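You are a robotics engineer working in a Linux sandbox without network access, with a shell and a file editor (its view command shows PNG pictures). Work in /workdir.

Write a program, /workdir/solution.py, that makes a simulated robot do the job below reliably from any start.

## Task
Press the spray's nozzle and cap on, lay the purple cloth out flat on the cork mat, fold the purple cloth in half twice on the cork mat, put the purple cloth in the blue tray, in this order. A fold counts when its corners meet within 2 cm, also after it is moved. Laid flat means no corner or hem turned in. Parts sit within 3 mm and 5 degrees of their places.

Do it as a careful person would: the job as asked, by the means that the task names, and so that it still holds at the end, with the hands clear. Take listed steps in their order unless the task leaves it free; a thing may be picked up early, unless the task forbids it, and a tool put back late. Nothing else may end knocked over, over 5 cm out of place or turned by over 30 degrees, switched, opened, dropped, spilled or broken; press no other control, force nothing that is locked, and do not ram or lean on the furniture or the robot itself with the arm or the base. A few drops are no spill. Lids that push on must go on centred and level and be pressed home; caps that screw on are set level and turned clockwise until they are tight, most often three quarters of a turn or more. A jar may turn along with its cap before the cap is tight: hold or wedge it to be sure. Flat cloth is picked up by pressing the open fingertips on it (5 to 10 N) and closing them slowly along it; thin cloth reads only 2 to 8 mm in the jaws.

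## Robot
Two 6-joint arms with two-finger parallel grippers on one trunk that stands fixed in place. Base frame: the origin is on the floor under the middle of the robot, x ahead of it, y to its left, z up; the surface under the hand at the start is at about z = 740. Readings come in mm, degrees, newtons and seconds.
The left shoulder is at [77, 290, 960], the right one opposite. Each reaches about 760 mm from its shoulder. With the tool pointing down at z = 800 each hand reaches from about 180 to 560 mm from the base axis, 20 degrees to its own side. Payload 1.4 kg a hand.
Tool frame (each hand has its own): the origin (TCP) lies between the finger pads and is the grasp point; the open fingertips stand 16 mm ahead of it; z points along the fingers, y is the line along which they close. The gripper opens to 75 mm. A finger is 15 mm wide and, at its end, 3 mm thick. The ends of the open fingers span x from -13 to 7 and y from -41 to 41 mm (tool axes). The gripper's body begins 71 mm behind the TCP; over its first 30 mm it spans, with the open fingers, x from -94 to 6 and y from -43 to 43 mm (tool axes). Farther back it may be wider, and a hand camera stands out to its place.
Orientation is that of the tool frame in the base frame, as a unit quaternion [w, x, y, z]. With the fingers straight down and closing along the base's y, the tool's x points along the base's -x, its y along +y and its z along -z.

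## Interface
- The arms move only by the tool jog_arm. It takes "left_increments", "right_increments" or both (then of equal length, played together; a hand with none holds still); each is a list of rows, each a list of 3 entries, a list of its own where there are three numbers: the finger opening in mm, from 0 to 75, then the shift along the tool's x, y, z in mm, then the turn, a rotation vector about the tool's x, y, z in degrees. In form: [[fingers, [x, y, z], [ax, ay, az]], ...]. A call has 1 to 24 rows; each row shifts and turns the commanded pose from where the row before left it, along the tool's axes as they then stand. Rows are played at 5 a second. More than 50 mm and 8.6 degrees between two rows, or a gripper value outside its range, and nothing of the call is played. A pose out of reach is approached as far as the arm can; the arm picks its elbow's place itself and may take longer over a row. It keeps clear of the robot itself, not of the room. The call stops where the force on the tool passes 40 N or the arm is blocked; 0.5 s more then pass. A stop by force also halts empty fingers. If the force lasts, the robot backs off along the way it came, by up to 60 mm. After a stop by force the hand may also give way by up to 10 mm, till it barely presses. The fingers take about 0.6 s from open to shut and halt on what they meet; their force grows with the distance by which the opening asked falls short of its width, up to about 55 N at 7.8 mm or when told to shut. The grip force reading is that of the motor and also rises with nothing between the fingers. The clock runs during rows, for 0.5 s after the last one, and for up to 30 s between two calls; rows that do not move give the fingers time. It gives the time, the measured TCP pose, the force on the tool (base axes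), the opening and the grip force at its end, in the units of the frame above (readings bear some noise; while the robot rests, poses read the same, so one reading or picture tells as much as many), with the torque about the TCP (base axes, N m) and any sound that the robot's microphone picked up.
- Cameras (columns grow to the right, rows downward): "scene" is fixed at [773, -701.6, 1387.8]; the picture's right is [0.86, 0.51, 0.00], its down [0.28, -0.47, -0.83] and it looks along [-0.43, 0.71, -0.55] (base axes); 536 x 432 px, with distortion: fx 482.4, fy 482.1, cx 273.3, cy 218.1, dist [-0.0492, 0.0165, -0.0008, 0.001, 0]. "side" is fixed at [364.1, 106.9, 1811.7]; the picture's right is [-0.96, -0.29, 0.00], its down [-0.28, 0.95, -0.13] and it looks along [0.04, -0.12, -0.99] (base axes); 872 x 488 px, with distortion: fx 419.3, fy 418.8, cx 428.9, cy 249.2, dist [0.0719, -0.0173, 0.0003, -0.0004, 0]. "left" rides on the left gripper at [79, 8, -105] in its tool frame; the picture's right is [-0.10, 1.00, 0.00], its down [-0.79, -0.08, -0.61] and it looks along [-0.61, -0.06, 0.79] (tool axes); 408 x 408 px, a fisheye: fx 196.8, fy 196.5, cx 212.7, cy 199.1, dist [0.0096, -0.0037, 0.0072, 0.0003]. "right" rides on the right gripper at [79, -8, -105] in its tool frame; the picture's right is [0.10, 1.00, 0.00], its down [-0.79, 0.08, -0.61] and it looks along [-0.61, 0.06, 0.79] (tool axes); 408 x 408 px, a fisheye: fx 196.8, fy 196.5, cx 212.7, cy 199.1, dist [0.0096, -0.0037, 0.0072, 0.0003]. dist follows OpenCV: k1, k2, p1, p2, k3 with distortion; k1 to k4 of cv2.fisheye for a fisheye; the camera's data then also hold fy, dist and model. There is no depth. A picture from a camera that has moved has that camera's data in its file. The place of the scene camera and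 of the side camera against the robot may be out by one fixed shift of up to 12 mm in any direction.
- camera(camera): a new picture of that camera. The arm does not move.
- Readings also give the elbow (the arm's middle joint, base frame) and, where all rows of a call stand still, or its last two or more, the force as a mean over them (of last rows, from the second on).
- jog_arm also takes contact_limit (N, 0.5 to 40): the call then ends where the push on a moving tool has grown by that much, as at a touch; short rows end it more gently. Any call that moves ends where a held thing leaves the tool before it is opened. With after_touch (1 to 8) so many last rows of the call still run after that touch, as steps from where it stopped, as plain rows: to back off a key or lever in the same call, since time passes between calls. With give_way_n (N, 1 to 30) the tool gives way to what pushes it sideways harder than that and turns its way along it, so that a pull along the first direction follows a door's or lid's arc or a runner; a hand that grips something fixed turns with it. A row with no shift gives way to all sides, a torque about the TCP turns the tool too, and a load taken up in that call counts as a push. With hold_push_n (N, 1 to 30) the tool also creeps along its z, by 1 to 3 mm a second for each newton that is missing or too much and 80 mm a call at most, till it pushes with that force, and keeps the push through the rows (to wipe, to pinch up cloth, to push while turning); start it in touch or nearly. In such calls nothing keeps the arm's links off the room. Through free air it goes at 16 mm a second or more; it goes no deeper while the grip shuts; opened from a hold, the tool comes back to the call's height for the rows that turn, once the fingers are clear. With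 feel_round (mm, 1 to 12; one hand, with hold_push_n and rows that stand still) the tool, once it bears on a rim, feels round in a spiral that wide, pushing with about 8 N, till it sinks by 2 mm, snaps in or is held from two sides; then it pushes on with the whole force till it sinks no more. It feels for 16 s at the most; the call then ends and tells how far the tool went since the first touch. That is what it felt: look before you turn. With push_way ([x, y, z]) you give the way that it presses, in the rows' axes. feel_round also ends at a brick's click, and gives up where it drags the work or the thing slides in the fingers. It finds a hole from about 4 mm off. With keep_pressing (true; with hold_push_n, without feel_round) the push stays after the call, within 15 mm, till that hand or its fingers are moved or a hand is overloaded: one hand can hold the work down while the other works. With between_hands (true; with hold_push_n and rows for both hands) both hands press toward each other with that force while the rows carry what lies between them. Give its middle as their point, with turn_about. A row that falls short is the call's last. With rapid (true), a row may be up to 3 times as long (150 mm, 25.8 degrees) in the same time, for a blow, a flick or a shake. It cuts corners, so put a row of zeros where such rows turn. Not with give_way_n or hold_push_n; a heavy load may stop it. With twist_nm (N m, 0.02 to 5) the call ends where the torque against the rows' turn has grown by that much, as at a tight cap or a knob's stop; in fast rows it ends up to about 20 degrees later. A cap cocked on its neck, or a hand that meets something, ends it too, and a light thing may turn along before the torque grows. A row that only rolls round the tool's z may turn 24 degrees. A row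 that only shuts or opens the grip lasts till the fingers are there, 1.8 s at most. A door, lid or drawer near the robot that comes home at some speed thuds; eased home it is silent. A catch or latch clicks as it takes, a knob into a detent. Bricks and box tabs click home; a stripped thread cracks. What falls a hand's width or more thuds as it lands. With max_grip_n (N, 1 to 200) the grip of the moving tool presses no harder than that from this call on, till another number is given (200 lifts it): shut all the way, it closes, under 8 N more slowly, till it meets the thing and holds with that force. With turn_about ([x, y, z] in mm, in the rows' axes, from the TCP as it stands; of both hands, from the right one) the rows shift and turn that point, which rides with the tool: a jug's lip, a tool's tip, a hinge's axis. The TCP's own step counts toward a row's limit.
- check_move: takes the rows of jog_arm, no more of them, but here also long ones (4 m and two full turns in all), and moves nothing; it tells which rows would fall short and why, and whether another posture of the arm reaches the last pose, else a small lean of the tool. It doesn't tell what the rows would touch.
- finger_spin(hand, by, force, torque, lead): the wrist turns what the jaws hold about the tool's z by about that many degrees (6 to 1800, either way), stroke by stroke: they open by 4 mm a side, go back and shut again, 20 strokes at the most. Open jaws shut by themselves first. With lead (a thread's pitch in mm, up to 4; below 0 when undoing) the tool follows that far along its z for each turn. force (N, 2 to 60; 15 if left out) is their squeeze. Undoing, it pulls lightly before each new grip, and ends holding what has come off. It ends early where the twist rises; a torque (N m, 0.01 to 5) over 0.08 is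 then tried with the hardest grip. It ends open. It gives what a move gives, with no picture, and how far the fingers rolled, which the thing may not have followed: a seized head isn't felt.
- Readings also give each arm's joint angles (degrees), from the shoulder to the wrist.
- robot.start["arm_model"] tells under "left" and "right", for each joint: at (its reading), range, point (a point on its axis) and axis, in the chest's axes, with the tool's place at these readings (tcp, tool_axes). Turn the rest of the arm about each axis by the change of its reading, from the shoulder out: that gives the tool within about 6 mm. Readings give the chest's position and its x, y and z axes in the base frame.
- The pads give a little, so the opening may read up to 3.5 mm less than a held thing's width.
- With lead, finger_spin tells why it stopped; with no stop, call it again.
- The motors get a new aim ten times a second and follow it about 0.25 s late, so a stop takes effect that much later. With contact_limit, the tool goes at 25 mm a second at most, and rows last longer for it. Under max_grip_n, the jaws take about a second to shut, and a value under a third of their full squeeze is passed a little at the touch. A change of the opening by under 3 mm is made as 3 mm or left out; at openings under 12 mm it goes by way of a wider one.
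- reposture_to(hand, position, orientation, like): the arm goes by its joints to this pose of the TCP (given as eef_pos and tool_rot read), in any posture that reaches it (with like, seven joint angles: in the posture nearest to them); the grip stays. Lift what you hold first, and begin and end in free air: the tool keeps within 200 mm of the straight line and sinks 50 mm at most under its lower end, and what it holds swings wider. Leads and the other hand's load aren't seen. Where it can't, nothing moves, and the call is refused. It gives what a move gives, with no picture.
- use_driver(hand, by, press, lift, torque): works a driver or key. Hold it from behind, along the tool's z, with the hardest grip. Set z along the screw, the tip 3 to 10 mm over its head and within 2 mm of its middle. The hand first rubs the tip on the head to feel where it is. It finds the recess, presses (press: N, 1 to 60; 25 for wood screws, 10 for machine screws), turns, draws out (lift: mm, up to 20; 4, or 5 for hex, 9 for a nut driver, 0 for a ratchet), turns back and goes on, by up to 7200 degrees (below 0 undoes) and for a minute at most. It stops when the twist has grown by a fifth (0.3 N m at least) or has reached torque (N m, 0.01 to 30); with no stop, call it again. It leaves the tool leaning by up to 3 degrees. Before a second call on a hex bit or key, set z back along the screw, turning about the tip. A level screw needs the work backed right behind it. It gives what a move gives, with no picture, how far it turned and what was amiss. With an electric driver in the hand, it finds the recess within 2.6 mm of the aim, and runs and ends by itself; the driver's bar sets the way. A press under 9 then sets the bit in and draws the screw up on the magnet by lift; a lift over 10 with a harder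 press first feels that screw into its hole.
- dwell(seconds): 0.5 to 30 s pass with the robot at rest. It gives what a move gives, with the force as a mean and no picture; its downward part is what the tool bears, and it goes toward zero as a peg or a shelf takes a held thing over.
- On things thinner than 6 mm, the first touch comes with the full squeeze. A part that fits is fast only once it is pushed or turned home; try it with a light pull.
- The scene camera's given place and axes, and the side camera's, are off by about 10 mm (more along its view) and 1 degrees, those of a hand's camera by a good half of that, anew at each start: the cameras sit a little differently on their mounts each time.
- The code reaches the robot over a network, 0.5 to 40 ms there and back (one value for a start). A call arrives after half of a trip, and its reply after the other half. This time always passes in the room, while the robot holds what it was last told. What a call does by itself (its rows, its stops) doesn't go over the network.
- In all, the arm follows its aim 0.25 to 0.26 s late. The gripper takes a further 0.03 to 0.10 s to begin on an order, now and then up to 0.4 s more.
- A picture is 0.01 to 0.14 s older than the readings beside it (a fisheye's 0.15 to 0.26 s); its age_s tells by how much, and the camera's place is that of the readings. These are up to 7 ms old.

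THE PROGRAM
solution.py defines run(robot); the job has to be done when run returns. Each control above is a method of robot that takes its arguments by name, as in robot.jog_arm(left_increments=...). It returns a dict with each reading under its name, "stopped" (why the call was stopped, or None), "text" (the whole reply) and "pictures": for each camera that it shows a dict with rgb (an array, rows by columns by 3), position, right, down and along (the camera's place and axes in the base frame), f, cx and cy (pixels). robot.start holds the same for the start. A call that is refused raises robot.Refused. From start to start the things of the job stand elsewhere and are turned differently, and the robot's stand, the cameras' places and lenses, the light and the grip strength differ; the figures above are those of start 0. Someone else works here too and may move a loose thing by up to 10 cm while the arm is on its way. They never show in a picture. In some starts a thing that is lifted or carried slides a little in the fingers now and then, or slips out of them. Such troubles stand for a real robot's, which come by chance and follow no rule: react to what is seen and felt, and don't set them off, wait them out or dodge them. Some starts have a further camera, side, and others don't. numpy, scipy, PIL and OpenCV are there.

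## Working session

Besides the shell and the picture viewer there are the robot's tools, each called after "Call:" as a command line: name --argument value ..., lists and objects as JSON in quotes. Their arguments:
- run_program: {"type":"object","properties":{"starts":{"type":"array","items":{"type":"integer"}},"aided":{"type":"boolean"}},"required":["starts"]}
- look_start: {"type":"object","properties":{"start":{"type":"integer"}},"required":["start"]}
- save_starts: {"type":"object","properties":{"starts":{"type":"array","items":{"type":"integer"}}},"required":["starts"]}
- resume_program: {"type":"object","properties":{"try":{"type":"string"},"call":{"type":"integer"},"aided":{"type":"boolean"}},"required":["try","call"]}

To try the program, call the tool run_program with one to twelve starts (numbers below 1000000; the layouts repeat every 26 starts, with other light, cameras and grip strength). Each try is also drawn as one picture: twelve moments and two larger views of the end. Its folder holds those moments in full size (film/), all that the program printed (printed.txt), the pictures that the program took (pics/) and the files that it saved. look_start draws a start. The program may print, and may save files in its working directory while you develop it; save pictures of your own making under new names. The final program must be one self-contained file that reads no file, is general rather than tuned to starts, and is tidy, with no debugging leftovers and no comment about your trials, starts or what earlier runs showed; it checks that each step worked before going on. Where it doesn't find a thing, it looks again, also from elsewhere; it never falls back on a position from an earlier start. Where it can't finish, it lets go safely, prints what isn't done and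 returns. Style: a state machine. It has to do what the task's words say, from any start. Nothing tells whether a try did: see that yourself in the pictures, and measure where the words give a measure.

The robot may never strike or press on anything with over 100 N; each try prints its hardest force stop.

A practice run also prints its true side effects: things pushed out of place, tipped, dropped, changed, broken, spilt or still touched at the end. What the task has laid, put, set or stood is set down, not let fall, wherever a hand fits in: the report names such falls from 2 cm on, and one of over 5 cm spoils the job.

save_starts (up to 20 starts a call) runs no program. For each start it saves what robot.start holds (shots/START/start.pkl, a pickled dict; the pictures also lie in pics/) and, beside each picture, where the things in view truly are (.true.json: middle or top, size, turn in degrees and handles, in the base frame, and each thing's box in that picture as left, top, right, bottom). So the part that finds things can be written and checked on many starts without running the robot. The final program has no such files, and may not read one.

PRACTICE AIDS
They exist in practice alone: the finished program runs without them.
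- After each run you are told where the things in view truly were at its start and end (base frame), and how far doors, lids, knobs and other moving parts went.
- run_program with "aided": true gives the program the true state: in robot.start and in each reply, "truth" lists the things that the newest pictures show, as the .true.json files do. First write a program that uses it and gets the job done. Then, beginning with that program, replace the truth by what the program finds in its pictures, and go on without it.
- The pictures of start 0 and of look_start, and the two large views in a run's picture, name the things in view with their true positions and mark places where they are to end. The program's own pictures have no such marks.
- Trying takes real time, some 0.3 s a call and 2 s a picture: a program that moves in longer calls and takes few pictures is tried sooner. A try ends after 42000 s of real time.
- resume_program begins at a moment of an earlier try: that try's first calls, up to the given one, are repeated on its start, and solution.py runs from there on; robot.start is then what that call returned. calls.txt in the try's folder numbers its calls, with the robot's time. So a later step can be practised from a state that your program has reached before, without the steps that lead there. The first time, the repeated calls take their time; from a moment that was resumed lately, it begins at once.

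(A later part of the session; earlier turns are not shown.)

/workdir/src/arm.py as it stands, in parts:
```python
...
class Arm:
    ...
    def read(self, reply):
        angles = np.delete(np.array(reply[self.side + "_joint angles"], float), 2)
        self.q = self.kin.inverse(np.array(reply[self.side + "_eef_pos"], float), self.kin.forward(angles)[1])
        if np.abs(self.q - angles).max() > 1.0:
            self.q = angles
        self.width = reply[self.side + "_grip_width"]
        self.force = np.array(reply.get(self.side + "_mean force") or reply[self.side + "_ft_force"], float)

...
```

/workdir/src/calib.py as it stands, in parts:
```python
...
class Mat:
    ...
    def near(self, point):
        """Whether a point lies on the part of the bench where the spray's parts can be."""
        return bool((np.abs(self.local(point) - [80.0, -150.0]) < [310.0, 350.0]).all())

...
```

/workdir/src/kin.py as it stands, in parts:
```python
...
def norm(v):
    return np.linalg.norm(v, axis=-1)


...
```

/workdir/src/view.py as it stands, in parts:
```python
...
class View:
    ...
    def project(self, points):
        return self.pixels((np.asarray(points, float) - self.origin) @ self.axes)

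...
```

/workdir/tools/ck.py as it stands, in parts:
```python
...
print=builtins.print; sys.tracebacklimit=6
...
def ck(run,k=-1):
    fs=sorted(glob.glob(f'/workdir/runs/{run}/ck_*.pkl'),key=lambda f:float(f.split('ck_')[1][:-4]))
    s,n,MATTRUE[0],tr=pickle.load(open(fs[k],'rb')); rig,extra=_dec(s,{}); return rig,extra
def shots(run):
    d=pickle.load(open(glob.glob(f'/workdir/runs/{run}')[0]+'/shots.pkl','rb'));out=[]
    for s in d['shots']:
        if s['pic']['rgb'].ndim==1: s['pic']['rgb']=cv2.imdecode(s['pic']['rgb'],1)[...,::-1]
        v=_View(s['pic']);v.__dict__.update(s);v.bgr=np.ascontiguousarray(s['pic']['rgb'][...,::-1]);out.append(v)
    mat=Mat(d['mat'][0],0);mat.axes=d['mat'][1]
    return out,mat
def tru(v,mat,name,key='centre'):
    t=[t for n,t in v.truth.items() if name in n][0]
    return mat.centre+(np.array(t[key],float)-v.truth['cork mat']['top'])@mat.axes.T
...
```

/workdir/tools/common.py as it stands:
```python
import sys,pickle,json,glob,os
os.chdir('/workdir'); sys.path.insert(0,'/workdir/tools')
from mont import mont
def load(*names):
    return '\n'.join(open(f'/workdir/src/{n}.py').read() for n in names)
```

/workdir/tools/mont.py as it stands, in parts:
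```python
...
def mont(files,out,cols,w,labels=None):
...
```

```bash
cd /workdir; cat src/cloth.py
```

```text
# ---------------------------------------------------------------- handling the cloth

SHUT = 1.2


def outline_in(views, plan, z=MAT_Z + 2.0):
    """The outline of the largest patch of cloth that views show, or None."""
    round_brush = cv2.getStructuringElement(cv2.MORPH_ELLIPSE, (9, 9))
    patches = blobs(cv2.morphologyEx(cloth_map(views, plan, z).astype(np.uint8), cv2.MORPH_CLOSE, round_brush), 4000)
    return Outline(patches[0], plan, views) if patches else None


def survey(rig, aside=0.0):
    """The cloth's outline, seen from above by both hands' cameras, which follow it if it lies off the mat's middle."""
    centre = rig.mat.centre
    plan = TopMap(centre - [260.0, 400.0, 0.0], centre + [340.0, 520.0, 0.0])
    for otherwise in (150.0, -70.0, 0.0):
        poses = {arm: (vec(min(centre[0] - 90.0, 410.0), centre[1] + arm.kin.sign * 150.0 + aside, 1010.0),
                       tool_axes(aside / 6.0 - arm.kin.sign * 25.0, 22.0)) for arm in rig.arms}
        glide(rig, poses, {arm: [OPEN] for arm in rig.arms})
        found = outline_in([arm.look() for arm in rig.arms], plan)
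        better = otherwise if found is None else np.clip(found.centre[1] - centre[1], -70.0, 150.0)
        if found is not None and abs(better - aside) < 120.0:
            return found
        aside = better
    raise Failed("the cloth is not to be seen")


def pinch_postures(spots):
    """Postures for the hands at spots, and their cost. A spot is a point for the fingertips and a direction for the jaws."""
    costs = {arm: 0.3 * np.abs(wrap(2.0 * (YAWS + 90.0 - heading(jaws)))) / 2.0 + 0.15 * np.abs(wrap(YAWS - outward(arm, tip)))
             + 0.7 * np.abs(TILTS - 10.0) + np.maximum(TILTS - 30.0, 0.0) + 1000.0 * (arm.rig.tray.beside(tip) < 30.0)
             for arm, (tip, jaws) in spots.items()}
    return best_postures({arm: spot[0] for arm, spot in spots.items()}, dict.fromkeys(spots, POSTURES), costs, (0.0, 70.0))


def hover(rig, seen, tips, postures):
    """Bring the hands over spots of the cloth and check that it still lies as it was seen. Returns the hands' views."""
    goals = {arm: tip_pose(tips[arm] + UP * 115.0, postures[arm]) if arm in tips else home(arm)
             for arm in rig.arms if arm not in holding(rig)}
    glide(rig, goals)
    rig.play({arm: path(arm.aimed, tip_pose(tips[arm] + UP * 70.0, postures[arm])) for arm in tips})
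    views = {}
    for arm, tip in tips.items():
        if norm(tip_of(arm.pose) - tip - UP * 70.0) > 25.0:
            raise Failed(f"the {arm.side} hand did not get over the cloth")
        view = views[arm] = arm.look()
        view.origin, view.axes = arm.model.camera(arm.q)
        near = (norm(seen.plan.xy - tip[:2]) < 70.0) & (ndimage.distance_transform_edt(seen.mask) > 8.0)
        missing = np.mean(seen.plan.of(view, bare(view.image), MAT_Z + 2.0)[near] > 0.5)
        log('   hover', arm.side, yt(postures[arm]), round(float(missing), 2))
        if missing > 0.15:
            raise Failed("the cloth is not where it was seen")
    return views


def slip_row(stopped):
    """The row in which a call ended because cloth slid off a pad, or 0. While the jaws close, that does no harm."""
    match = re.search(r"row (\d+).*left the tool", stopped or "")
    return int(match[1]) if match else 0


def stroke(rig, shifts, openings, push):
    """Hand by hand, press the fingertips down and move the fingers from one opening to another while the hand shifts."""
    for arm, shift in shifts.items():
        shares = np.r_[np.zeros(9), np.linspace(0.0, 1.0, 8), 1.0]
        while len(shares) > 1:
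            point, axes = arm.aimed
            poses = [(point + shift * (share - shares[0]), axes) if share > last else None for last, share in zip(shares, shares[1:])]
            stopped = arm.play(poses, np.interp(shares[1:], (0.0, 1.0), openings),
                               hold_push_n=push, push_way=(arm.axes.T @ -UP).tolist(), max_grip_n=200.0)
            shares = shares[slip_row(stopped) or len(shares):]


def lower(rig, tips, postures, opening, height=12.0, rounds=1):
    """Bring the open fingertips to a height over spots, placed so that they land on them under a push."""
    goals = {arm: tip_pose(tips[arm] - 7.0 * at_height(postures[arm][:, 2], 0.0) + UP * height, postures[arm]) for arm in tips}
    rig.play({arm: path(arm.aimed, goals[arm], 15.0) + [None] for arm in tips}, dict.fromkeys(tips, [opening]))
    for _ in range(rounds):
        settle(rig, goals)


def pinch(rig, tips, postures, opening, shifts=None):
    """Pinch the cloth up at spots. A hand that gets nothing tries once more, pressing harder."""
    lower(rig, tips, postures, opening)
    stroke(rig, shifts or dict.fromkeys(tips, np.zeros(3)), (opening, SHUT), 7.0)
    log('   pinch', [(arm.side[0], (tip_of(arm.pose) - tips[arm]).round(1).tolist(), arm.width, arm.force[2]) for arm in tips])
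    for arm in set(tips) - set(holding(rig)):
        rise(rig, [arm], UP * 12.0)
        lower(rig, {arm: at_height(tip_of(arm.pose), MAT_Z)}, postures, opening)
        stroke(rig, {arm: np.zeros(3)}, (opening, SHUT), 10.0)
        log('   repinch', arm.side, arm.width)
    check_grip(rig, list(tips), opening)


def check_grip(rig, arms, opening):
    if set(holding(rig)) != set(arms):
        release(rig, arms, opening)
        raise Failed("the fingers did not get the cloth")


def settle(rig, goals):
    """Work off what the soft joints have left of a move."""
    fixes = {arm: (arm.aimed[0] + 0.85 * (point - arm.point), from_rotvec(0.7 * to_rotvec(axes @ arm.axes.T)) @ arm.aimed[1])
             for arm, (point, axes) in goals.items()}
    rig.play({arm: [fix, None] for arm, fix in fixes.items()})


def rise(rig, arms, by=UP * 70.0):
    rig.play({arm: path(arm.pose, (arm.point + by, arm.axes), 12.0) for arm in arms})


def release(rig, arms, opening=40.0):
    rig.play(dict.fromkeys(arms, [None] * 4), dict.fromkeys(arms, np.linspace(SHUT, opening, 5)[1:]))
    rise(rig, arms)


def holding(rig):
    return [arm for arm in rig.arms if arm.grip == SHUT and 0.9 < arm.width < 14.0]


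def waypoints(stages, step=60.0):
    """Points at most a step apart on the straight ways between stages, without the first."""
    points = []
    for a, b in zip(stages, stages[1:]):
        count = int(np.ceil(max(np.abs(b - a).max(), 1.0) / step))
        points += [a + (b - a) * k / count for k in range(1, count + 1)]
    return points


def carry(rig, ways, wishes, step=22.0):
    """Lead the cloth along ways, and check that it stays in the hands."""
    poses, cost = plan_carry({arm: arm.aimed for arm in ways}, ways, wishes, step)
    if cost > 1000.0:
        raise Failed("the hands cannot follow the way that the cloth has to go")
    stopped = rig.play(poses)
    if stopped or set(holding(rig)) != set(ways):
        raise Failed(f"the cloth was not carried all the way ({stopped or 'it left the fingers'})")


def work_place(rig):
    """Where the flat cloth's middle is to lie: all on the mat, as handy as may be, and with room between it and the bottle."""
    x, y, _ = rig.posts["bottle"][0]
    beside = min(abs(x - strip_edge(rig) + 14.0), abs(x - rig.mat.centre[0] + 110.0))
    least = y + 128.0 + np.sqrt(max(145.0 ** 2 - beside ** 2, 95.0 ** 2))
    return rig.mat.centre + np.clip(vec(450.0, max(least, 2.0), MAT_Z) - rig.mat.centre, [-16.0, 0.0, 0.0], [16.0, 25.0, 0.0])


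def strip_edge(rig):
    """How far ahead the once folded cloth's loose edges are to lie."""
    return max(rig.mat.centre[0] - 30.0, 430.0)


def drape(rig, arm):
    """Let the cloth hang from one hand and draw it across the mat, so that its lowest corner trails."""
    tip, side = tip_of(arm.aimed), arm.kin.sign
    middle = vec(min(rig.mat.centre[0], 470.0), *rig.mat.centre[1:])
    aside = 290.0 if arm is rig.left else min(rig.posts["bottle"][0][1] + 170.0 - middle[1], -60.0)
    way = waypoints([tip, at_height(tip, max(tip[2], MAT_Z + 120.0)), middle + vec(0.0, aside, 340.0),
                     middle + vec(0.0, side * -50.0, 40.0), middle + vec(0.0, side * -130.0, 16.0)])
    carry(rig, {arm: way}, {arm: [tool_axes(side * -45.0, 15.0)] * len(way)}, 26.0)
    release(rig, [arm])


def fetch(rig, seen, corners, depth=24.0):
    """Take the first of some corners that a hand reaches well, and drape the cloth from it."""
    options = []
    for rank, corner in enumerate(corners):
        tip = corner.point + unit(corner.inward + unit(seen.centre - corner.point)) * depth
        for arm in rig.arms:
            postures, cost = pinch_postures({arm: (tip, np.cross(UP, corner.inward))})
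            options.append((cost + 40.0 * rank + 60.0 * (arm is rig.right), arm, tip, postures))
    cost, arm, tip, postures = min(options, key=lambda option: option[0])
    if cost > 1000.0:
        raise Failed("the cloth is out of reach")
    hover(rig, seen, {arm: tip}, postures)
    pinch(rig, {arm: tip}, postures, 52.0)
    drape(rig, arm)


class Span:
    """Both hands holding the cloth. A stage is the middle between them, their line's turn from the y axis and their distance."""

    def __init__(self, rig):
        self.rig = rig
        self.first = self.stage()
        self.axes = {arm: rot(2, -self.first[3]) @ arm.axes for arm in rig.arms}

    def stage(self):
        left, right = (tip_of(arm.aimed) for arm in self.rig.arms)
        return np.r_[(left + right) / 2.0, wrap(heading(left - right) - 90.0), norm((left - right)[:2])]

    def go(self, stages, step=22.0, lean=0.0):
        """Go through stages, leaning the hands about their line by the end."""
        scale = vec(1.0, 1.0, 1.0, 3.0, 1.0)
        way = [stage / scale for stage in waypoints([stage * scale for stage in [self.stage()] + stages])]
        leans = np.linspace(0.0, lean, len(way) + 1)[1:]
        ways = {arm: [w[:3] + arm.kin.sign * w[4] / 2.0 * along(90.0 + w[3]) for w in way] for arm in self.axes}
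        wishes = {arm: [rot(2, w[3]) @ rot(1, -more) @ axes for w, more in zip(way, leans)] for arm, axes in self.axes.items()}
        carry(self.rig, ways, wishes, step)

    def tension(self):
        left, right = self.rig.arms
        return float((right.force - left.force) @ unit(left.point - right.point)) / 2.0

    def stretch(self, most):
        """Draw the hands apart till the cloth is taut. Returns their distance."""
        stage, slack = self.stage(), None
        for _ in range(20):
            if stage[4] > most:
                break
            step = 4.0 if slack is not None and self.tension() > slack + 1.0 else 8.0
            out = along(90.0 + stage[3]) * step / 2.0
            self.rig.play({arm: [(arm.aimed[0] + arm.kin.sign * out, arm.aimed[1]), None, None] for arm in self.axes}, exact=True)
            if len(holding(self.rig)) < 2:
                raise Failed("the cloth left the fingers")
            stage = self.stage()
            slack = min(self.tension(), 1.5) if slack is None else slack
            if self.tension() > slack + 2.5:
                break
        log('   tension', round(self.tension(), 1), round(norm(tip_of(self.rig.left.pose) - tip_of(self.rig.right.pose))), round(stage[4]))
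        return stage[4] + PAR['ease']


def hem_cost(seen, first, second):
    """How little the outline from one corner to another looks like a whole hem with clean corners."""
    chord = second.point - first.point
    stretch = seen.stretch(first.index, first.index + (second.index - first.index) % len(seen.points))
    bend = np.abs(np.cross(stretch - first.point, unit(chord))[:, 2]).max()
    length = 0.5 * max(SIDE - 6.0 - norm(chord), 0.0) + 1.5 * max(norm(chord) - SIDE - 6.0, 0.0)
    return length + 0.6 * bend + sum(0.3 * max(90.0 - c.angle, 0.0) + 0.6 * max(c.angle - 92.0, 0.0) for c in (first, second))


def grip_spot(corner, depth):
    return corner.point + corner.inward * depth, np.cross(UP, corner.inward)


def edge_holds(rig, ends, turn, toward):
    """Holds at two corners: on the edge between them if the cloth is to be laid toward the robot, else on the edges beside it."""
    holds = {}
    for arm, corner in zip(rig.arms, ends):
        side, other = sorted(corner.sides, key=lambda side: side @ along(turn + 90.0) * arm.kin.sign, reverse=not toward)
        inset = 14.0 + PAR['depth0'] * np.tan(np.radians(np.clip(90.0 - corner.angle, 0.0, 35.0)))
        holds[arm] = Hold(corner.point, unit(other - (other @ side) * side), side, PAR['depth0'], inset, turn)
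    return holds


def choose_grips(rig, seen, corners, last, depth, by_edges):
    """The two corners to spread the cloth from, other than those held last: spots, postures and, if edges can be raked, holds."""
    pairs = [(hem_cost(seen, a, b) + PAR['again'] * all(any(norm((c.point - p)[:2]) < 65.0 for p in last) for c in (a, b)), a, b)
             for a in corners for b in corners if norm(a.point - b.point) > 150.0]
    options = []
    for unlike, *pair in sorted(pairs, key=lambda pair: pair[0])[:5]:
        for ends in (pair, pair[::-1]):
            turn = wrap(heading(ends[0].point - ends[1].point) - 90.0)
            if abs(turn) > 115.0:
                continue
            toward = (seen.centre - ends[0].point) @ along(turn) > 0.0
            spots = {arm: grip_spot(corner, depth) for arm, corner in zip(rig.arms, ends)}
            ways = [({arm: spot[0] for arm, spot in spots.items()}, *pinch_postures(spots), None)]
            if by_edges:
                holds = edge_holds(rig, ends, turn, toward)
                ways.append((*rake_postures(holds), holds))
            for tips, postures, cost, holds in ways:
                if cost < 1000.0:
                    pinched = (12.0 + 25.0 * (seen.area > 0.8)) * by_edges + 6.0 * toward
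                    options.append((unlike + 0.06 * cost + 0.1 * abs(turn) + pinched * (holds is None), unlike, tips, postures, holds))
    return min(options, key=lambda option: option[0])[1:] if options else None


def spread(rig, seen):
    """Hang the cloth taut between both hands and lay it on the mat, the held edge leading.

    Returns the way along x that it was laid, and whether the jaws could be levelled at the end."""
    def stage(x, z):
        return vec(x, place[1], MAT_Z + z, 0.0, width)

    span, place = Span(rig), work_place(rig)
    first = span.first
    way = -np.sign((seen.centre - first[:3]) @ along(first[3]))
    end = place[0] + way * 112.0
    start = np.clip(end - way * 390.0, 240.0, 710.0)
    width = first[4]
    span.go([first + vec(0.0, 0.0, 110.0, 0.0, 0.0), stage(np.clip(first[0], 380.0, 500.0), 320.0)], 30.0)
    width = span.stretch(330.0)
    span.go([stage(start, 315.0)], 30.0)
    spy('hang')
    level = max(abs(end - start) - 275.0, 71.0)
    span.go([stage(start + way * 70.0, 240.0), stage(start + way * level, 240.0)] + [stage(end - way * back, z) for back, z in PAR['prof']])
    tips = {arm: tip_of(arm.aimed) for arm in rig.arms}
    costs = {arm: angle_between(POSTURES, span.axes[arm]) + angle_between(POSTURES, arm.axes)
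             + strain(arm, *tip_pose(tip, halfway(POSTURES, arm.axes)), spare=-5.0) for arm, tip in tips.items()}
    postures, cost = best_postures(tips, dict.fromkeys(tips, POSTURES), costs)
    log('   laid', way, first[3], first[4], width, [(yt(span.axes[a]), ytl(a.axes), yt(postures[a])) for a in tips], round(cost))
    if cost < 1000.0:
        rig.play({arm: path(arm.aimed, tip_pose(tip, postures[arm])) for arm, tip in tips.items()})
    spy('laid')
    return way, cost < 1000.0


def spread_by_edges(rig, seen, holds):
    """Spread the cloth from two raked corners. Returns where they end."""
    take(rig, seen, holds)
    signs = {arm: -np.sign(arm.axes[:, 1] @ hold.way) for arm, hold in holds.items()}
    spread(rig, seen)
    ends = [tip_of(arm.pose) for arm in holds]
    let_fall(rig, {arm: unit(at_height(arm.axes[:, 1], 0.0)) * sign for arm, sign in signs.items()}, *PAR['fall0'])
    return ends


def spread_by_pinches(rig, seen, tips, postures, opening):
    """Spread the cloth from two pinched corners, and smooth the pinches out. Returns where they end."""
    def gathered(axes, line):
        return 0.5 * opening * abs(axes[:, 1] @ line) * line

    hover(rig, seen, tips, postures)
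    line = unit(tips[rig.left] - tips[rig.right])
    pinch(rig, tips, postures, opening, {arm: -arm.kin.sign * gathered(postures[arm], line) - UP for arm in tips})
    way, level = spread(rig, seen)
    if not level:
        release(rig, rig.arms)
        return []
    stroke(rig, {arm: arm.kin.sign * gathered(arm.axes, along(90.0)) + way * gathered(arm.axes, along(0.0)) for arm in tips}, (SHUT, opening), 4.0)
    ends = [tip_of(arm.pose) for arm in tips]
    rise(rig, rig.arms)
    return ends
```

```bash
cd /workdir; ls -d runs/059* runs/060*; for d in runs/059* runs/060*; do echo == $d; grep -i -E "pat|MISS|TRUE" $d/dev.txt | cut -c1-220 | head -24; done; cat src/exp_lift2.py | head -30
```

```text
runs/059_start3
runs/060_start3
== runs/059_start3
[300]     patted w [75.0, 74.8] [(-30, 44), (0, 5)] top 15.0 [[-148,73,5],[-143,63,11],[137,70,3],[146,67,6]]
== runs/060_start3
[259] VARIANT {'pat': 0, 'mode': 'both'}

def slide(rig, spots, ways, postures, openings, push, height=2.0, hov=16.0, count=8):
    def command(arm, goal, force):
        give = arm.kin.deflection(arm.q, arm.LINK_GIVE + arm.MOTOR_GIVE) * -force
        (point, axes), (aim, aim_axes) = hovers[arm], arm.aimed
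        return goal[0] + aim - point + give[:3], from_rotvec(give[3:]) @ aim_axes @ axes.T @ goal[1]
    first, steps = openings[0], np.linspace(*openings, count + 1)[1:]
    hovers = {arm: tip_pose(spots[arm] + UP * hov, postures[arm]) for arm in spots}
    rig.play({arm: path(arm.aimed, hovers[arm], 15.0) + [None] for arm in spots}, dict.fromkeys(spots, [first]))
    for _ in range(2 if count else 1): settle(rig, hovers)
    rows = [(first, height + 5, 0.), (first, height, 0.), (first, height, push / 2)] + [(first, height, push)] * 3 + [(o, height, push) for o in steps]
    rig.play({arm: [command(arm, tip_pose(spots[arm] + UP * r[1], postures[arm]), r[2]) for r in rows] + [None] * 2 for arm in spots},
             dict.fromkeys(spots, [r[0] for r in rows]), exact=True, max_grip_n=200.0)
def state(tag, centre, way, out):
    if MATTRUE[0] is None: return
    rig = W[0].rig; rig.look('scene').tag = tag; C = tc(); d = np.column_stack([(C - centre) @ way, (C - centre) @ out, C[:, 2] - MAT_Z])
    log('   ', tag, 'w', [a.width for a in rig.arms], [yt(a.axes) for a in rig.arms], 'top', T('cloth')['top_z'] - 743, ints(d))
def fold_second(self):
    rig, left, right = self.rig, self.left, self.right
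    quad = Quad(self.seen); longer = quad.sides.argmax() % 2
    way = unit(quad.ways[longer] - quad.ways[longer + 2]); way *= np.sign(way[0]); out = np.cross(way, UP)
    half = quad.sides[[1 - longer, 3 - longer]].mean() / 2; centre = quad.centre; ways = dict.fromkeys(rig.arms, way)
    state('begin', centre, way, out)
    if PAR['pat']:
        for k, s in enumerate(np.linspace(-132., 132., 8)):
            spot = {left: centre - out * (half - PAR['patin']) + way * s}; post = pinch_postures({left: (spot[left], out)}, .3)[0]
            if k == 0: glide(rig, {left: tip_pose(spot[left] + UP * 80, post[left]), right: home(right)}, {left: [4.]})
            slide(rig, spot, ways, post, (4., 4.), PAR['pat'], hov=26., count=0); rise(rig, [left], UP * 28.)
        left.fingers(OPEN)
        state('patted', centre, way, out)
```

```bash
cd /workdir; cat src/arm.py src/plan.py
```

```text
# ---------------------------------------------------------------- arms

class Failed(Exception):
    """A step did not work; the message says what was seen or felt."""


class GiveUp(Exception):
    """The job cannot be finished; the message says why."""


def path(start, end, step=30.0, turn=7.0):
    """Evenly spaced poses on the straight way from one pose to another, without the first."""
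    spin = to_rotvec(start[1].T @ end[1])
    count = int(np.ceil(max(1.0, norm(end[0] - start[0]) / step, norm(spin) / turn)))
    return [(start[0] + (end[0] - start[0]) * k / count, start[1] @ from_rotvec(spin * k / count))
            for k in range(1, count + 1)]


class Arm:
    """One arm. Its point and axes are the true pose of the tool, as far as the model knows it."""

    LINK_GIVE = vec(0.04, 0.04, 0.05, 0.5, 0.7, 0.7)
    MOTOR_GIVE = vec(0.15, 0.125, 0.125, 1.8, 2.2, 2.5)

    def __init__(self, rig, side, start):
        self.rig, self.side = rig, side
        self.kin = Kinematics(start["arm_model"][side], start["chest position"])
        self.read(start)
        camera = View(start["pictures"][side])
        point, axes = self.aim = self.kin.forward(self.q)
        self.model = TrueArm(self.kin, (axes.T @ (camera.origin - point), axes.T @ camera.axes))
        self.grip = min(self.width, OPEN)
        self.held, self.unloaded = None, []

    def read(self, reply):
        angles = np.delete(np.array(reply[self.side + "_joint angles"], float), 2)
        self.q = self.kin.inverse(np.array(reply[self.side + "_eef_pos"], float), self.kin.forward(angles)[1])
        if np.abs(self.q - angles).max() > 1.0:
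            self.q = angles
        self.width = reply[self.side + "_grip_width"]
        self.force = np.array(reply.get(self.side + "_mean force") or reply[self.side + "_ft_force"], float)

    @property
    def pose(self):
        return self.model.tool(self.q)

    @property
    def point(self):
        return self.pose[0]

    @property
    def axes(self):
        return self.pose[1]

    @property
    def aimed(self):
        """The true pose that the motors are told to hold."""
        return self.model.tool(self.kin.inverse(*self.aim))

    def resync(self, lost, exact=False):
        """Keep the notion of the commanded pose near the measured one: stops and limits change it."""
        point, axes = self.kin.forward(self.q)
        miss, turn = point - self.aim[0], to_rotvec(self.aim[1].T @ axes)
        share = 1.0 if lost else 0.0 if exact else 1.0 if norm(miss) > 20.0 or norm(turn) > 6.0 else 0.15
        self.aim = self.aim[0] + share * miss, self.aim[1] @ from_rotvec(share * turn)

    def margin(self, point, axes):
        return self.kin.margin(self.model.joints(point, axes))

    def rows(self, poses, grips):
        """Rows that take the commanded pose through true poses, and the commanded pose after each."""
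        rows, aims = [], [self.aim]
        for pose, grip in zip(poses, grips):
            point, axes = aims[-1]
            goal = aims[-1] if pose is None else self.kin.forward(self.model.joints(*pose))
            shift, turn = axes.T @ (goal[0] - point), to_rotvec(axes.T @ goal[1])
            shift, turn = shift / max(1.0, norm(shift) / 49.0), turn / max(1.0, norm(turn) / 8.5)
            rows.append([float(np.clip(grip, 0.0, OPEN)), shift.tolist(), turn.tolist()])
            aims.append((point + axes @ shift, axes @ from_rotvec(turn)))
        return rows, aims[1:]

    def play(self, poses, grips=None, **options):
        return self.rig.play({self: poses}, None if grips is None else {self: grips}, **options)

    def move(self, point, axes=None, step=30.0, grip=None, **options):
        start = self.aimed
        poses = path(start, (np.asarray(point, float), start[1] if axes is None else axes), step)
        return self.play(poses, None if grip is None else [grip] * len(poses), **options)

    def shift(self, by, **options):
        return self.move(self.aimed[0] + by, **options)

    def sink(self, goal, axes, most=3.0, step=2.5, onward=False):
        """Go straight down to a point in short steps, or till the push passes most (N), gives way or something snaps.

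        Under a push the soft joints would swing the tool aside, so the command leads against that.
        It starts in free air unless it goes onward from a touch. Returns the push, the height and whether it snapped."""
        self.unloaded = self.unloaded if onward else []
        point, push, peak, snapped = self.point, 3.0 * onward, 0.0, False
        for _ in range(70):
            give = vec(0.0, 0.0, -np.clip(point[2] - goal[2], 0.5, step), 0.0, 0.0, 0.0)
            if push:
                give = self.kin.deflection(self.q, self.LINK_GIVE + self.MOTOR_GIVE)
                give *= -min(3.0, 4.0 / give[2])
            lean = to_rotvec(axes @ self.axes.T) - self.kin.deflection(self.q, self.LINK_GIVE)[3:] * push
            lean *= 0.25 * (norm(lean) > 1.5)
            aside = at_height(goal - point, 0.0) * (0.8 if push else 0.45)
            aimed = self.aimed
            stopped = self.play([(aimed[0] + give[:3] + aside, from_rotvec(give[3:] + lean) @ aimed[1]), None, None], exact=True, pushing=True)
            recent = self.unloaded[-8:] or [self.force[2]]
            push = self.force[2] - np.median(recent)
            if push < np.clip(np.ptp(recent) + 1.5, 3.0, 6.0):
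                self.unloaded.append(self.force[2])
                push = 0.0
            point = self.point + self.kin.deflection(self.q, self.LINK_GIVE)[:3] * push
            peak, snapped = max(peak, push), "snap" in str(self.rig.reply.get("heard"))
            log('      sink', round(push, 1), point - goal, self.force, snapped)
            if snapped or stopped or push > most or peak > max(push + 6.0, 9.0) or point[2] < goal[2] + 0.4:
                break
            if push and norm((point - goal)[:2]) > 7.0:
                break
        return push, point[2], snapped

    def fingers(self, opening, rows=1, **options):
        openings = np.linspace(min(self.width, OPEN), opening, rows + 1)[1:]
        return self.play([None] * rows, openings, **options)

    def glimpse(self):
        """The hand camera's view, placed by the arm's model alone: best for seeing things against the hand."""
        self.play([None] * 2)
        view = View(self.rig.picture(self.side))
        view.origin, view.axes = self.model.camera(self.q)
        return view

    def look(self):
        """The hand camera's view, placed by the mat. A view from a new posture also refines the model."""
        view = self.glimpse()
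        if all(np.abs(pose[0] - self.q).max() > 5.0 for pose in self.model.poses):
            self.model.learn(view, self.q, self.width, self.rig.mat)
        view.origin, view.axes = self.model.camera(self.q)
        self.rig.mat.locate(view, (0.25, 1.5))
        return view


class Rig:
    """The robot: both arms and the fixed cameras."""

    def __init__(self, robot):
        self.robot = robot
        self.left, self.right = self.arms = [Arm(self, side, robot.start) for side in ("left", "right")]
        self.fixed = {name: None for name in ("scene", "side") if name in robot.start["pictures"]}
        self.mat = self.tray = None
        self.posts = {}

    def picture(self, name):
        return self.robot.camera(camera=name)["pictures"][name]

    def look(self, name):
        """A fixed camera's view, placed by the mat the first time that it shows the mat well."""
        view = View(self.picture(name))
        if self.fixed[name] is not None:
            view.origin, view.axes = self.fixed[name]
        elif self.mat.locate(view, (1.0, 15.0)) is not None:
            self.fixed[name] = view.origin, view.axes
        view.placed = self.fixed[name] is not None
        return view

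    def play(self, poses, grips=None, exact=False, pushing=False, **options):
        """Play poses (None: stay) and openings for one arm or both. Returns why it stopped, if that was a slip or came of pushing."""
        grips = grips or {}
        count = max(len(p) for p in poses.values())
        plans = {}
        for arm, way in poses.items():
            openings = list(grips.get(arm, [arm.grip]))
            plans[arm] = arm.rows(list(way) + [None] * (count - len(way)), openings + openings[-1:] * count)
        for first in range(0, count, 24):
            rows = {arm.side + "_increments": plan[0][first:first + 24] for arm, plan in plans.items()}
            self.reply = self.robot.jog_arm(**rows, **options)
            for arm in self.arms:
                arm.read(self.reply)
            for arm, (played, aims) in plans.items():
                last = min(first + 24, count) - 1
                arm.grip, arm.aim = played[last][0], aims[last]
                arm.resync(bool(self.reply["stopped"]) or "hold_push_n" in options, exact)
            stopped = self.reply["stopped"]
            if stopped and not pushing and "left the tool" not in stopped:
                raise Failed(stopped)
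            if stopped:
                return stopped
        return None


# ---------------------------------------------------------------- choosing postures

PAD = vec(2.0, 0.0, 16.0)
HAND_BALLS = np.array([[-14, 20, -25, 14], [-40, 22, -55, 20], [-76, 34, -90, 22], [-20, 34, -90, 22],
                       [-26, 72, -118, 18], [-66, 58, -118, 18]], float)
HAND_BALLS = np.vstack([HAND_BALLS, HAND_BALLS * [1, -1, 1, 1],
                        [[-44, 0, -150, 48], [-52, 0, -200, 64], [40, 0, -135, 14], [80, 0, -104, 22], [84, 0, -150, 15]]])
BALL_RADII = np.concatenate([HAND_BALLS[:, 3], [40.0, 36.0, 36.0, 36.0, 50.0, 62.0]])
ARM_RADII = BALL_RADII + np.concatenate([np.zeros(len(HAND_BALLS)), [34.0, 22.0, 8.0, 0.0, 0.0, 0.0]])
FINGER_BALLS = np.array([[-2, 0, 14], [-2, 30, 6], [-2, -30, 6], [-10, 30, -25], [-10, -30, -25]], float)
CHEST_X, CHEST_TOP = 165.0, 960.0
# Room round the mat that is not the job's (low and high corner): wall, parts board, repair stand, leaflet.
KEEP_OUT = np.array([[[-900, 510, 0], [900, 900, 2000]], [[-85, -500, 0], [135, -328, 757]],
                     [[-85, -900, 0], [135, -500, 782]], [[162, -900, 0], [360, -353, 1005]]], float)
YAWS, TILTS = (grid.ravel() for grid in np.meshgrid(np.arange(-180.0, 180.0, 7.5), np.arange(-20.0, 76.0, 5.0)))
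POSTURES = tool_axes(YAWS, TILTS)
EASINGS = np.array([from_rotvec([x, y, 0.0]) @ rot(2, z) for x in range(-70, 71, 10) for y in range(-70, 71, 10)
                    for z in (-90, -65, -45, -30, -15, 0, 15, 30, 45, 65, 90) if np.hypot(x, y) < 75.0])


def angle_between(a, b):
    return np.degrees(np.arccos(np.clip(((a * b).sum((-1, -2)) - 1.0) / 2.0, -1.0, 1.0)))


def halfway(a, b):
    """The postures midway between others."""
    left, _, right = np.linalg.svd(a + b)
    return left @ right


def lowest_tip(axes):
    """How far the fingertips reach below the TCP."""
    return -axes[..., 2, 2] * 16.0 + np.maximum(-axes[..., 2, 0] * 7.0, axes[..., 2, 0] * 13.0)


def tip_pose(tip, axes, pad=PAD):
    """The pose that puts a spot of the pads over a point and the fingertips' lowest corner at its height."""
    point = tip - axes @ pad
    point[..., 2] = tip[..., 2] + lowest_tip(axes)
    return point, axes


def tip_of(pose):
    return at_height(pose[0] + pose[1] @ PAD, pose[0][2] - lowest_tip(pose[1]))


def balls(arm, point, axes):
    """Centres of balls that cover the hand and the forearm."""
    _, elbow, wrist, hand = arm.kin.chain(arm.kin.inverse(point, axes))[:4]
    links = [elbow + (wrist - elbow) * share for share in (0.0, 0.25, 0.5, 0.75, 1.0)] + [(wrist + hand) / 2]
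    return np.concatenate([point[..., None, :] + HAND_BALLS[:, :3] @ np.swapaxes(axes, -1, -2), np.stack(links, -2)], -2)


def gap(first, second):
    """The least distance between two sets of balls."""
    squares = (first ** 2).sum(-1)[..., None] + (second ** 2).sum(-1)[..., None, :] - 2.0 * first @ np.swapaxes(second, -1, -2)
    return (np.sqrt(np.abs(squares)) - ARM_RADII[:, None] - ARM_RADII).min((-1, -2))


def from_posts(points, posts):
    """The distance of points from the nearest of some upright posts."""
    room = np.full(points.shape[:-1], np.inf)
    for place, radius, top in posts.values():
        beside = np.maximum(norm(points[..., :2] - place[:2]) - radius, 0.0)
        room = np.minimum(room, np.hypot(beside, np.maximum(points[..., 2] - top, 0.0)))
    return room


def finger_room(posts, point, axes):
    """The least distance of the open fingers, and of what they may hold, from posts."""
    return from_posts(point[..., None, :] + FINGER_BALLS @ np.swapaxes(axes, -1, -2), posts).min(-1) - 18.0


def headroom(centres, rig, posts=None):
    """The least distance of balls from the bench, the chest, the room kept out of, the tray's rim and upright posts."""
    x, y, z = np.moveaxis(centres, -1, 0)
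    chest = np.hypot(np.maximum(x - CHEST_X, 0.0), np.maximum(z - CHEST_TOP, 0.0))
    room = np.minimum(z - TABLE_Z, chest)
    local = np.concatenate([rig.mat.local(centres), z[..., None]], -1)
    for low, high in KEEP_OUT:
        room = np.minimum(room, norm(np.maximum(np.maximum(low - local, local - high), 0.0)))
    if rig.tray is not None:
        room = np.minimum(room, np.hypot(np.maximum(rig.tray.beside(centres) - 3.0, 0.0), np.maximum(z - Tray.RIM, 0.0)))
    return (np.minimum(room, from_posts(centres, rig.posts if posts is None else posts)) - BALL_RADII).min(-1)


def strain(arm, point, axes, lifts=(0.0,), spare=3.0, posts=None):
    """A cost for what poses lack of reach and room, also when lifted; 1000 or more if they cannot be taken."""
    cost = 0.0
    for lift in lifts:
        margin = arm.margin(point + UP * lift, axes)
        room = headroom(balls(arm, point + UP * lift, axes), arm.rig, posts)
        cost = cost + 1000.0 * (margin < spare) + 4.0 * np.maximum(8.0 - margin, 0.0)
        cost = cost + 1000.0 * (room < 2.0) + 2.0 * np.maximum(12.0 - room, 0.0)
    return cost


def best_postures(tips, options, costs, lifts=(0.0,)):
    """The cheapest of each arm's options for its fingertips' spot that keep the arms apart, and the cost of them all."""
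    arms = list(tips)
    costs = [costs[arm] + strain(arm, *tip_pose(tips[arm], options[arm]), lifts) for arm in arms]
    order = [np.argsort(cost)[:150] for cost in costs]
    if len(arms) == 1:
        return {arms[0]: options[arms[0]][order[0][0]]}, costs[0].min()
    apart = np.inf
    for lift in {0.0, 1.7 * lifts[-1]}:
        first, second = (balls(arm, *tip_pose(tips[arm] + UP * lift, options[arm][best])) for arm, best in zip(arms, order))
        apart = np.minimum(apart, gap(first[:, None], second[None]))
    total = costs[0][order[0]][:, None] + costs[1][order[1]] + 1000.0 * (apart < 30.0) + 4.0 * np.maximum(60.0 - apart, 0.0)
    picks = np.unravel_index(total.argmin(), total.shape)
    return {arm: options[arm][best[pick]] for arm, best, pick in zip(arms, order, picks)}, total.min()


def home(arm):
    """A pose at the arm's own side, clear of the work."""
    return vec(300.0, arm.rig.mat.centre[1] + 395.0 if arm is arm.rig.left else -290.0, 1030.0), tool_axes(0.0, 5.0)


def lifted(arm, angles):
    """The joint angles with the hand raised straight up, over the bottle's height if it reaches that far."""
    point, axes = arm.model.tool(angles)
    heights = [z for z in np.arange(935.0, point[2], -15.0) if arm.margin(at_height(point, z), axes) > 0.0]
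    return arm.model.joints(at_height(point, heights[0]), axes) if heights else angles


def joint_ways(ends, step=35.0):
    """Poses for each arm between two sets of joint angles, in equal numbers of rows, kept from dipping to the bench."""
    for count in range(1, 200):
        ways = {arm: arm.model.tool(a + (b - a) * np.linspace(0, 1, count + 1)[:, None]) for arm, (a, b) in ends.items()}
        if all(norm(np.diff(points, axis=0)).max() < step and angle_between(axes[1:], axes[:-1]).max() < 7.5
               for points, axes in ways.values()):
            break
    for points, _ in ways.values():
        points[:, 2] = np.maximum(points[:, 2], min(points[0, 2], points[-1, 2], MAT_Z + 110.0))
    return ways


def glide(rig, goals, grips=None):
    """Move hands through free air by their joints, by the shortest route that keeps them clear."""
    now = {arm: arm.kin.inverse(*arm.aim) for arm in rig.arms}
    end = {arm: arm.model.joints(*goals[arm]) if arm in goals else now[arm] for arm in rig.arms}
    rest = {arm: arm.model.joints(*home(arm)) for arm in rig.arms}
    stops = {arm: [(now[arm], now[arm]), (end[arm], end[arm]), (now[arm], end[arm]), (rest[arm], rest[arm]), (rest[arm], end[arm]),
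                   (now[arm], rest[arm]), (lifted(arm, now[arm]), lifted(arm, end[arm]))][:7 if arm in goals else 1] for arm in rig.arms}
    routes = [[now, end]] + [[now, *({rig.left: a, rig.right: b} for a, b in zip(left, right)), end]
                             for left in stops[rig.left] for right in stops[rig.right]]
    best = None
    for route in sorted(routes, key=lambda r: sum(max(np.abs(a[arm] - b[arm]).max() for arm in a) for a, b in zip(r, r[1:]))):
        legs = [joint_ways({arm: (a[arm], b[arm]) for arm in a}) for a, b in zip(route, route[1:])
                if any(a[arm] is not b[arm] for arm in a)]
        if not legs:
            return None
        ways = {arm: [np.concatenate([leg[arm][k][leg is not legs[0]:] for leg in legs]) for k in (0, 1)] for arm in rig.arms}
        covers = [balls(arm, *ways[arm]) for arm in rig.arms]
        rooms = [gap(*covers) - 35.0] + [finger_room(rig.posts, *ways[arm]) for arm in goals]
        rooms += [headroom(cover, rig) for arm, cover in zip(rig.arms, covers) if arm in goals]
        lack = max(min(15.0, room[0], room[-1]) - 1.0 - room.min() for room in rooms)
        if best is None or lack < best[0]:
            best = lack, ways
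        if lack <= 0.0:
            break
    if best[0] > 15.0:
        raise Failed("there is no clear way for the arms")
    return rig.play({arm: list(zip(*best[1][arm]))[1:] for arm in goals}, grips)


def plan_carry(starts, ways, wishes, step=22.0):
    """Poses that lead fingertips along ways together, each hand as near as it can be to the axes wished for, and their cost."""
    last, poses, worst = starts, {arm: [] for arm in ways}, 0.0
    for k in range(len(next(iter(ways.values())))):
        tips = {arm: way[k] for arm, way in ways.items()}
        options = {arm: EASINGS @ wishes[arm][k] for arm in ways}
        costs = {arm: angle_between(EASINGS, np.eye(3)) + angle_between(options[arm], last[arm][1]) ** 2 / 60.0 for arm in ways}
        postures, cost = best_postures(tips, options, costs)
        goals, worst = {arm: tip_pose(tips[arm], postures[arm]) for arm in ways}, max(worst, cost)
        count = max(len(path(last[arm], goals[arm], step)) for arm in ways)
        for arm in ways:
            start, spin = tip_of(last[arm]), to_rotvec(last[arm][1].T @ postures[arm])
            poses[arm] += [tip_pose(start + (tips[arm] - start) * share, last[arm][1] @ from_rotvec(spin * share))
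                           for share in np.arange(1, count + 1) / count]
        last = goals
    return poses, worst
```

```bash
cd /workdir; cat tools/cw.py tools/ck.py; NC=2 PER=6 SEL='[:18]' tools/py tools/cw.py 'close_fold2' '119_*'
```

```text
# usage: cw.py regex RUNGLOB.. : rectified close views, grey, locally normalised, round the true corner nearest the hand
exec(open('/workdir/tools/ck.py').read())
import re
ims=[];lab=[]
for r in sys.argv[2:]:
  for d in sorted(glob.glob(f'/workdir/runs/{r}')):
    try: S,mat=shots(d.split('/')[-1])
    except Exception as e: print(d,'no shots'); continue
    k=0
    for v in S:
        if v.tag and re.search(sys.argv[1],v.tag) and v.fisheye:
            C=tru(v,mat,'cloth','own_corners'); c=C[norm(C-v.origin).argmin()]
            near=C[norm(C-c)<60]; c=near.mean(0)
            if len(near)!=int(os.environ.get('NC',2)): continue
            k+=1
            if k>int(os.environ.get('PER',2)): break
            x,y=np.meshgrid(np.arange(30,-60,-.3),np.arange(45,-45,-.3),indexing='ij')
            g=np.dstack([x+c[0],y+c[1],0*x+748]); im=v.sample(v.bgr.astype(np.float32),g)
            pur=(im[...,0]+im[...,2])/2-im[...,1]>12
            L=np.log(cv2.GaussianBlur(im.sum(-1),(0,0),2.5)+10)
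            w=cv2.erode(pur.astype(np.float32),np.ones((9,9)))
            base=cv2.GaussianBlur(L*w,(0,0),25)/(cv2.GaussianBlur(w,(0,0),25)+1e-4)
            o=np.uint8(np.clip(128+(L-base)*1300,0,255)); o=np.dstack([o]*3); o[~pur]=im[~pur]
            for p,z in zip(v.on_plane(v.project(near),748),near[:,2]): cv2.circle(o,(int((c[1]+45-p[1])/.3),int((c[0]+30-p[0])/.3)),3,(0,255,0) if z==near[:,2].max() else (0,0,255),-1)
            ims.append(o); lab.append(f'{d.split("/")[-1].replace("_start","/")} {v.n} {int(norm(c-v.origin))}')
sel=eval('list(range(len(ims)))'+os.environ.get('SEL',''))
print(len(ims))
mont([ims[i] for i in sel],'view/a.png',int(os.environ.get('COLS',5)),300,[lab[i] for i in sel])
from common import *
import os
_cwd=os.getcwd(); os.chdir('/tmp'); exec(open('/workdir/solution.py').read()); os.chdir(_cwd)
print=builtins.print; sys.tracebacklimit=6
def log(*a): print(*[np.round(x,2) if isinstance(x,float) else x for x in a])
def ck(run,k=-1):
    fs=sorted(glob.glob(f'/workdir/runs/{run}/ck_*.pkl'),key=lambda f:float(f.split('ck_')[1][:-4]))
    s,n,MATTRUE[0],tr=pickle.load(open(fs[k],'rb')); rig,extra=_dec(s,{}); return rig,extra
def shots(run):
    d=pickle.load(open(glob.glob(f'/workdir/runs/{run}')[0]+'/shots.pkl','rb'));out=[]
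    for s in d['shots']:
        if s['pic']['rgb'].ndim==1: s['pic']['rgb']=cv2.imdecode(s['pic']['rgb'],1)[...,::-1]
        v=_View(s['pic']);v.__dict__.update(s);v.bgr=np.ascontiguousarray(s['pic']['rgb'][...,::-1]);out.append(v)
    mat=Mat(d['mat'][0],0);mat.axes=d['mat'][1]
    return out,mat
def tru(v,mat,name,key='centre'):
    t=[t for n,t in v.truth.items() if name in n][0]
    return mat.centre+(np.array(t[key],float)-v.truth['cork mat']['top'])@mat.axes.T
def over(v,part,col,im,k=3):
    for p in v.project(part.contour(v)[0]): cv2.circle(im,tuple(np.int32((p+.5)*k)),1,col,-1)
def crop(v,parts,half=70,k=3):
    im=cv2.resize(v.bgr,None,fx=k,fy=k,interpolation=cv2.INTER_CUBIC)
    for p,c in zip(parts,[(0,0,255),(0,255,0),(255,0,0)]): over(v,p,c,im,k)
    u,w=np.int32(v.project(parts[0].centre)*k); im=cv2.copyMakeBorder(im,*[half*k]*4,0)
    return im[w:w+2*half*k,u:u+2*half*k].copy()
/workdir/runs/119_start20 no shots
0Traceback (most recent call last):
  File "/workdir/tools/cw.py", line 28, in <module>
    mont([ims[i] for i in sel],'view/a.png',int(os.environ.get('COLS',5)),300,[lab[i] for i in sel])
    ~~~~^^^^^^^^^^^^^^^^^^^^^^^^^^^^^^^^^^^^^^^^^^^^^^^^^^^^^^^^^^^^^^^^^^^^^^^^^^^^^^^^^^^^^^^^^^^^
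  File "/workdir/tools/mont.py", line 12, in mont
    H=max(i.shape[0] for i in ims)
ValueError: max() iterable argument is empty
```

View /workdir/view/a.png

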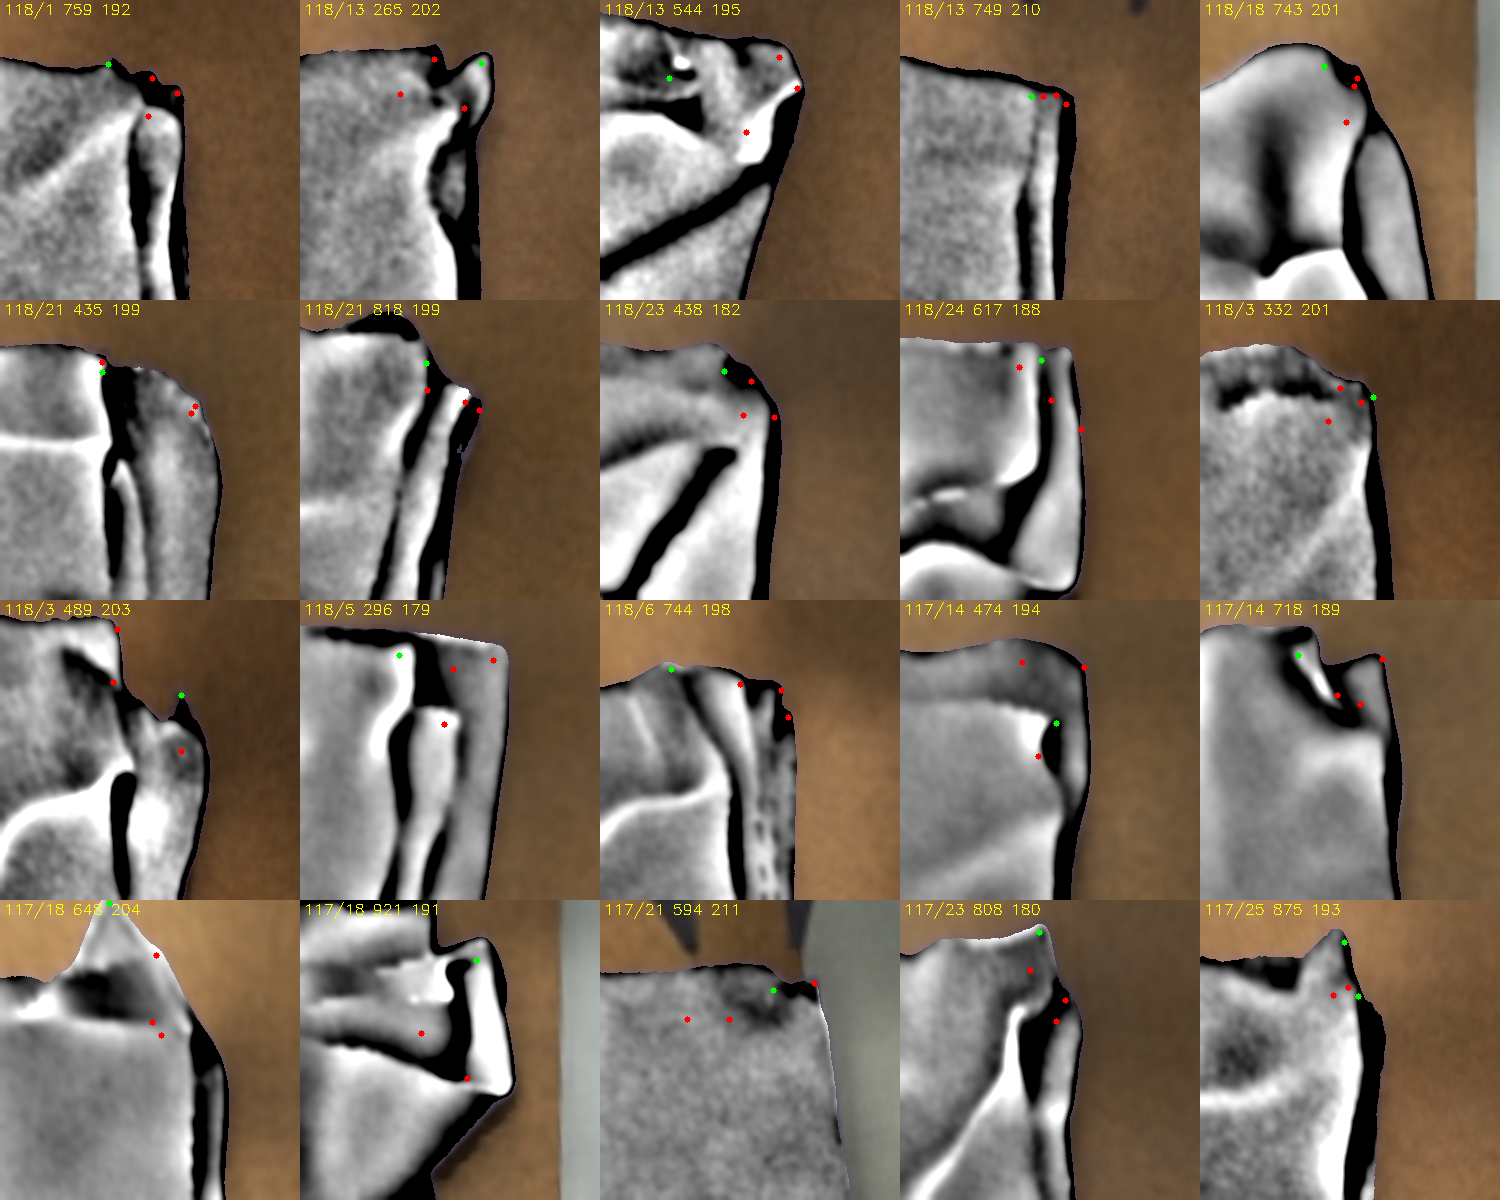

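```bash
cd /workdir; cat > tools/cx.py <<'E'
# usage: cx.py regex RUNGLOB.. : plain close views, brightened, cropped round the cloth
exec(open('/workdir/tools/ck.py').read())
import re
ims=[];lab=[]
for r in sys.argv[2:]:
  for d in sorted(glob.glob(f'/workdir/runs/{r}')):
    try: S,mat=shots(d.split('/')[-1])
    except Exception as e: print(d,'no shots'); continue
    for v in S:
        if v.tag and re.search(sys.argv[1],v.tag) and v.fisheye:
            C=tru(v,mat,'cloth','own_corners'); c=C[norm(C-v.origin).argmin()]; near=C[norm(C-c)<70]
            H=int(os.environ.get('H',100)); u,w=np.int32(np.clip(v.project(near.mean(0)*.7+.3*tru(v,mat,'cloth')),H,408-H))
            im=v.bgr[w-H:w+H,u-H:u+H].astype(np.float32); pur=(im[...,0]+im[...,2])/2-im[...,1]>12
            g=im.sum(-1); m=np.median(g[pur]); im[pur]=np.clip(128+(g[pur]/m-1)*330,0,255)[:,None]
            im=cv2.resize(np.uint8(im),(300,300),interpolation=cv2.INTER_CUBIC)
            for p,z in zip(v.project(near),near[:,2]): cv2.circle(im,tuple(np.int32((p-[u-H,w-H]+.5)*150/H).tolist()),2,(0,255,0) if z==near[:,2].max() else (0,0,255),-1)
            ims.append(im); lab.append(f'{d.split("/")[-1].replace("_start","/")} {v.n} m{int(norm(near[:,None]-near).max())}')
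sel=eval('list(range(len(ims)))'+os.environ.get('SEL',''))
print(len(ims))
mont([ims[i] for i in sel],'view/a.png',int(os.environ.get('COLS',6)),300,[lab[i] for i in sel])
E
SEL='[:24]' tools/py tools/cx.py 'close_fold2' '119_*'
```

```text
/workdir/runs/119_start20 no shots
96
```

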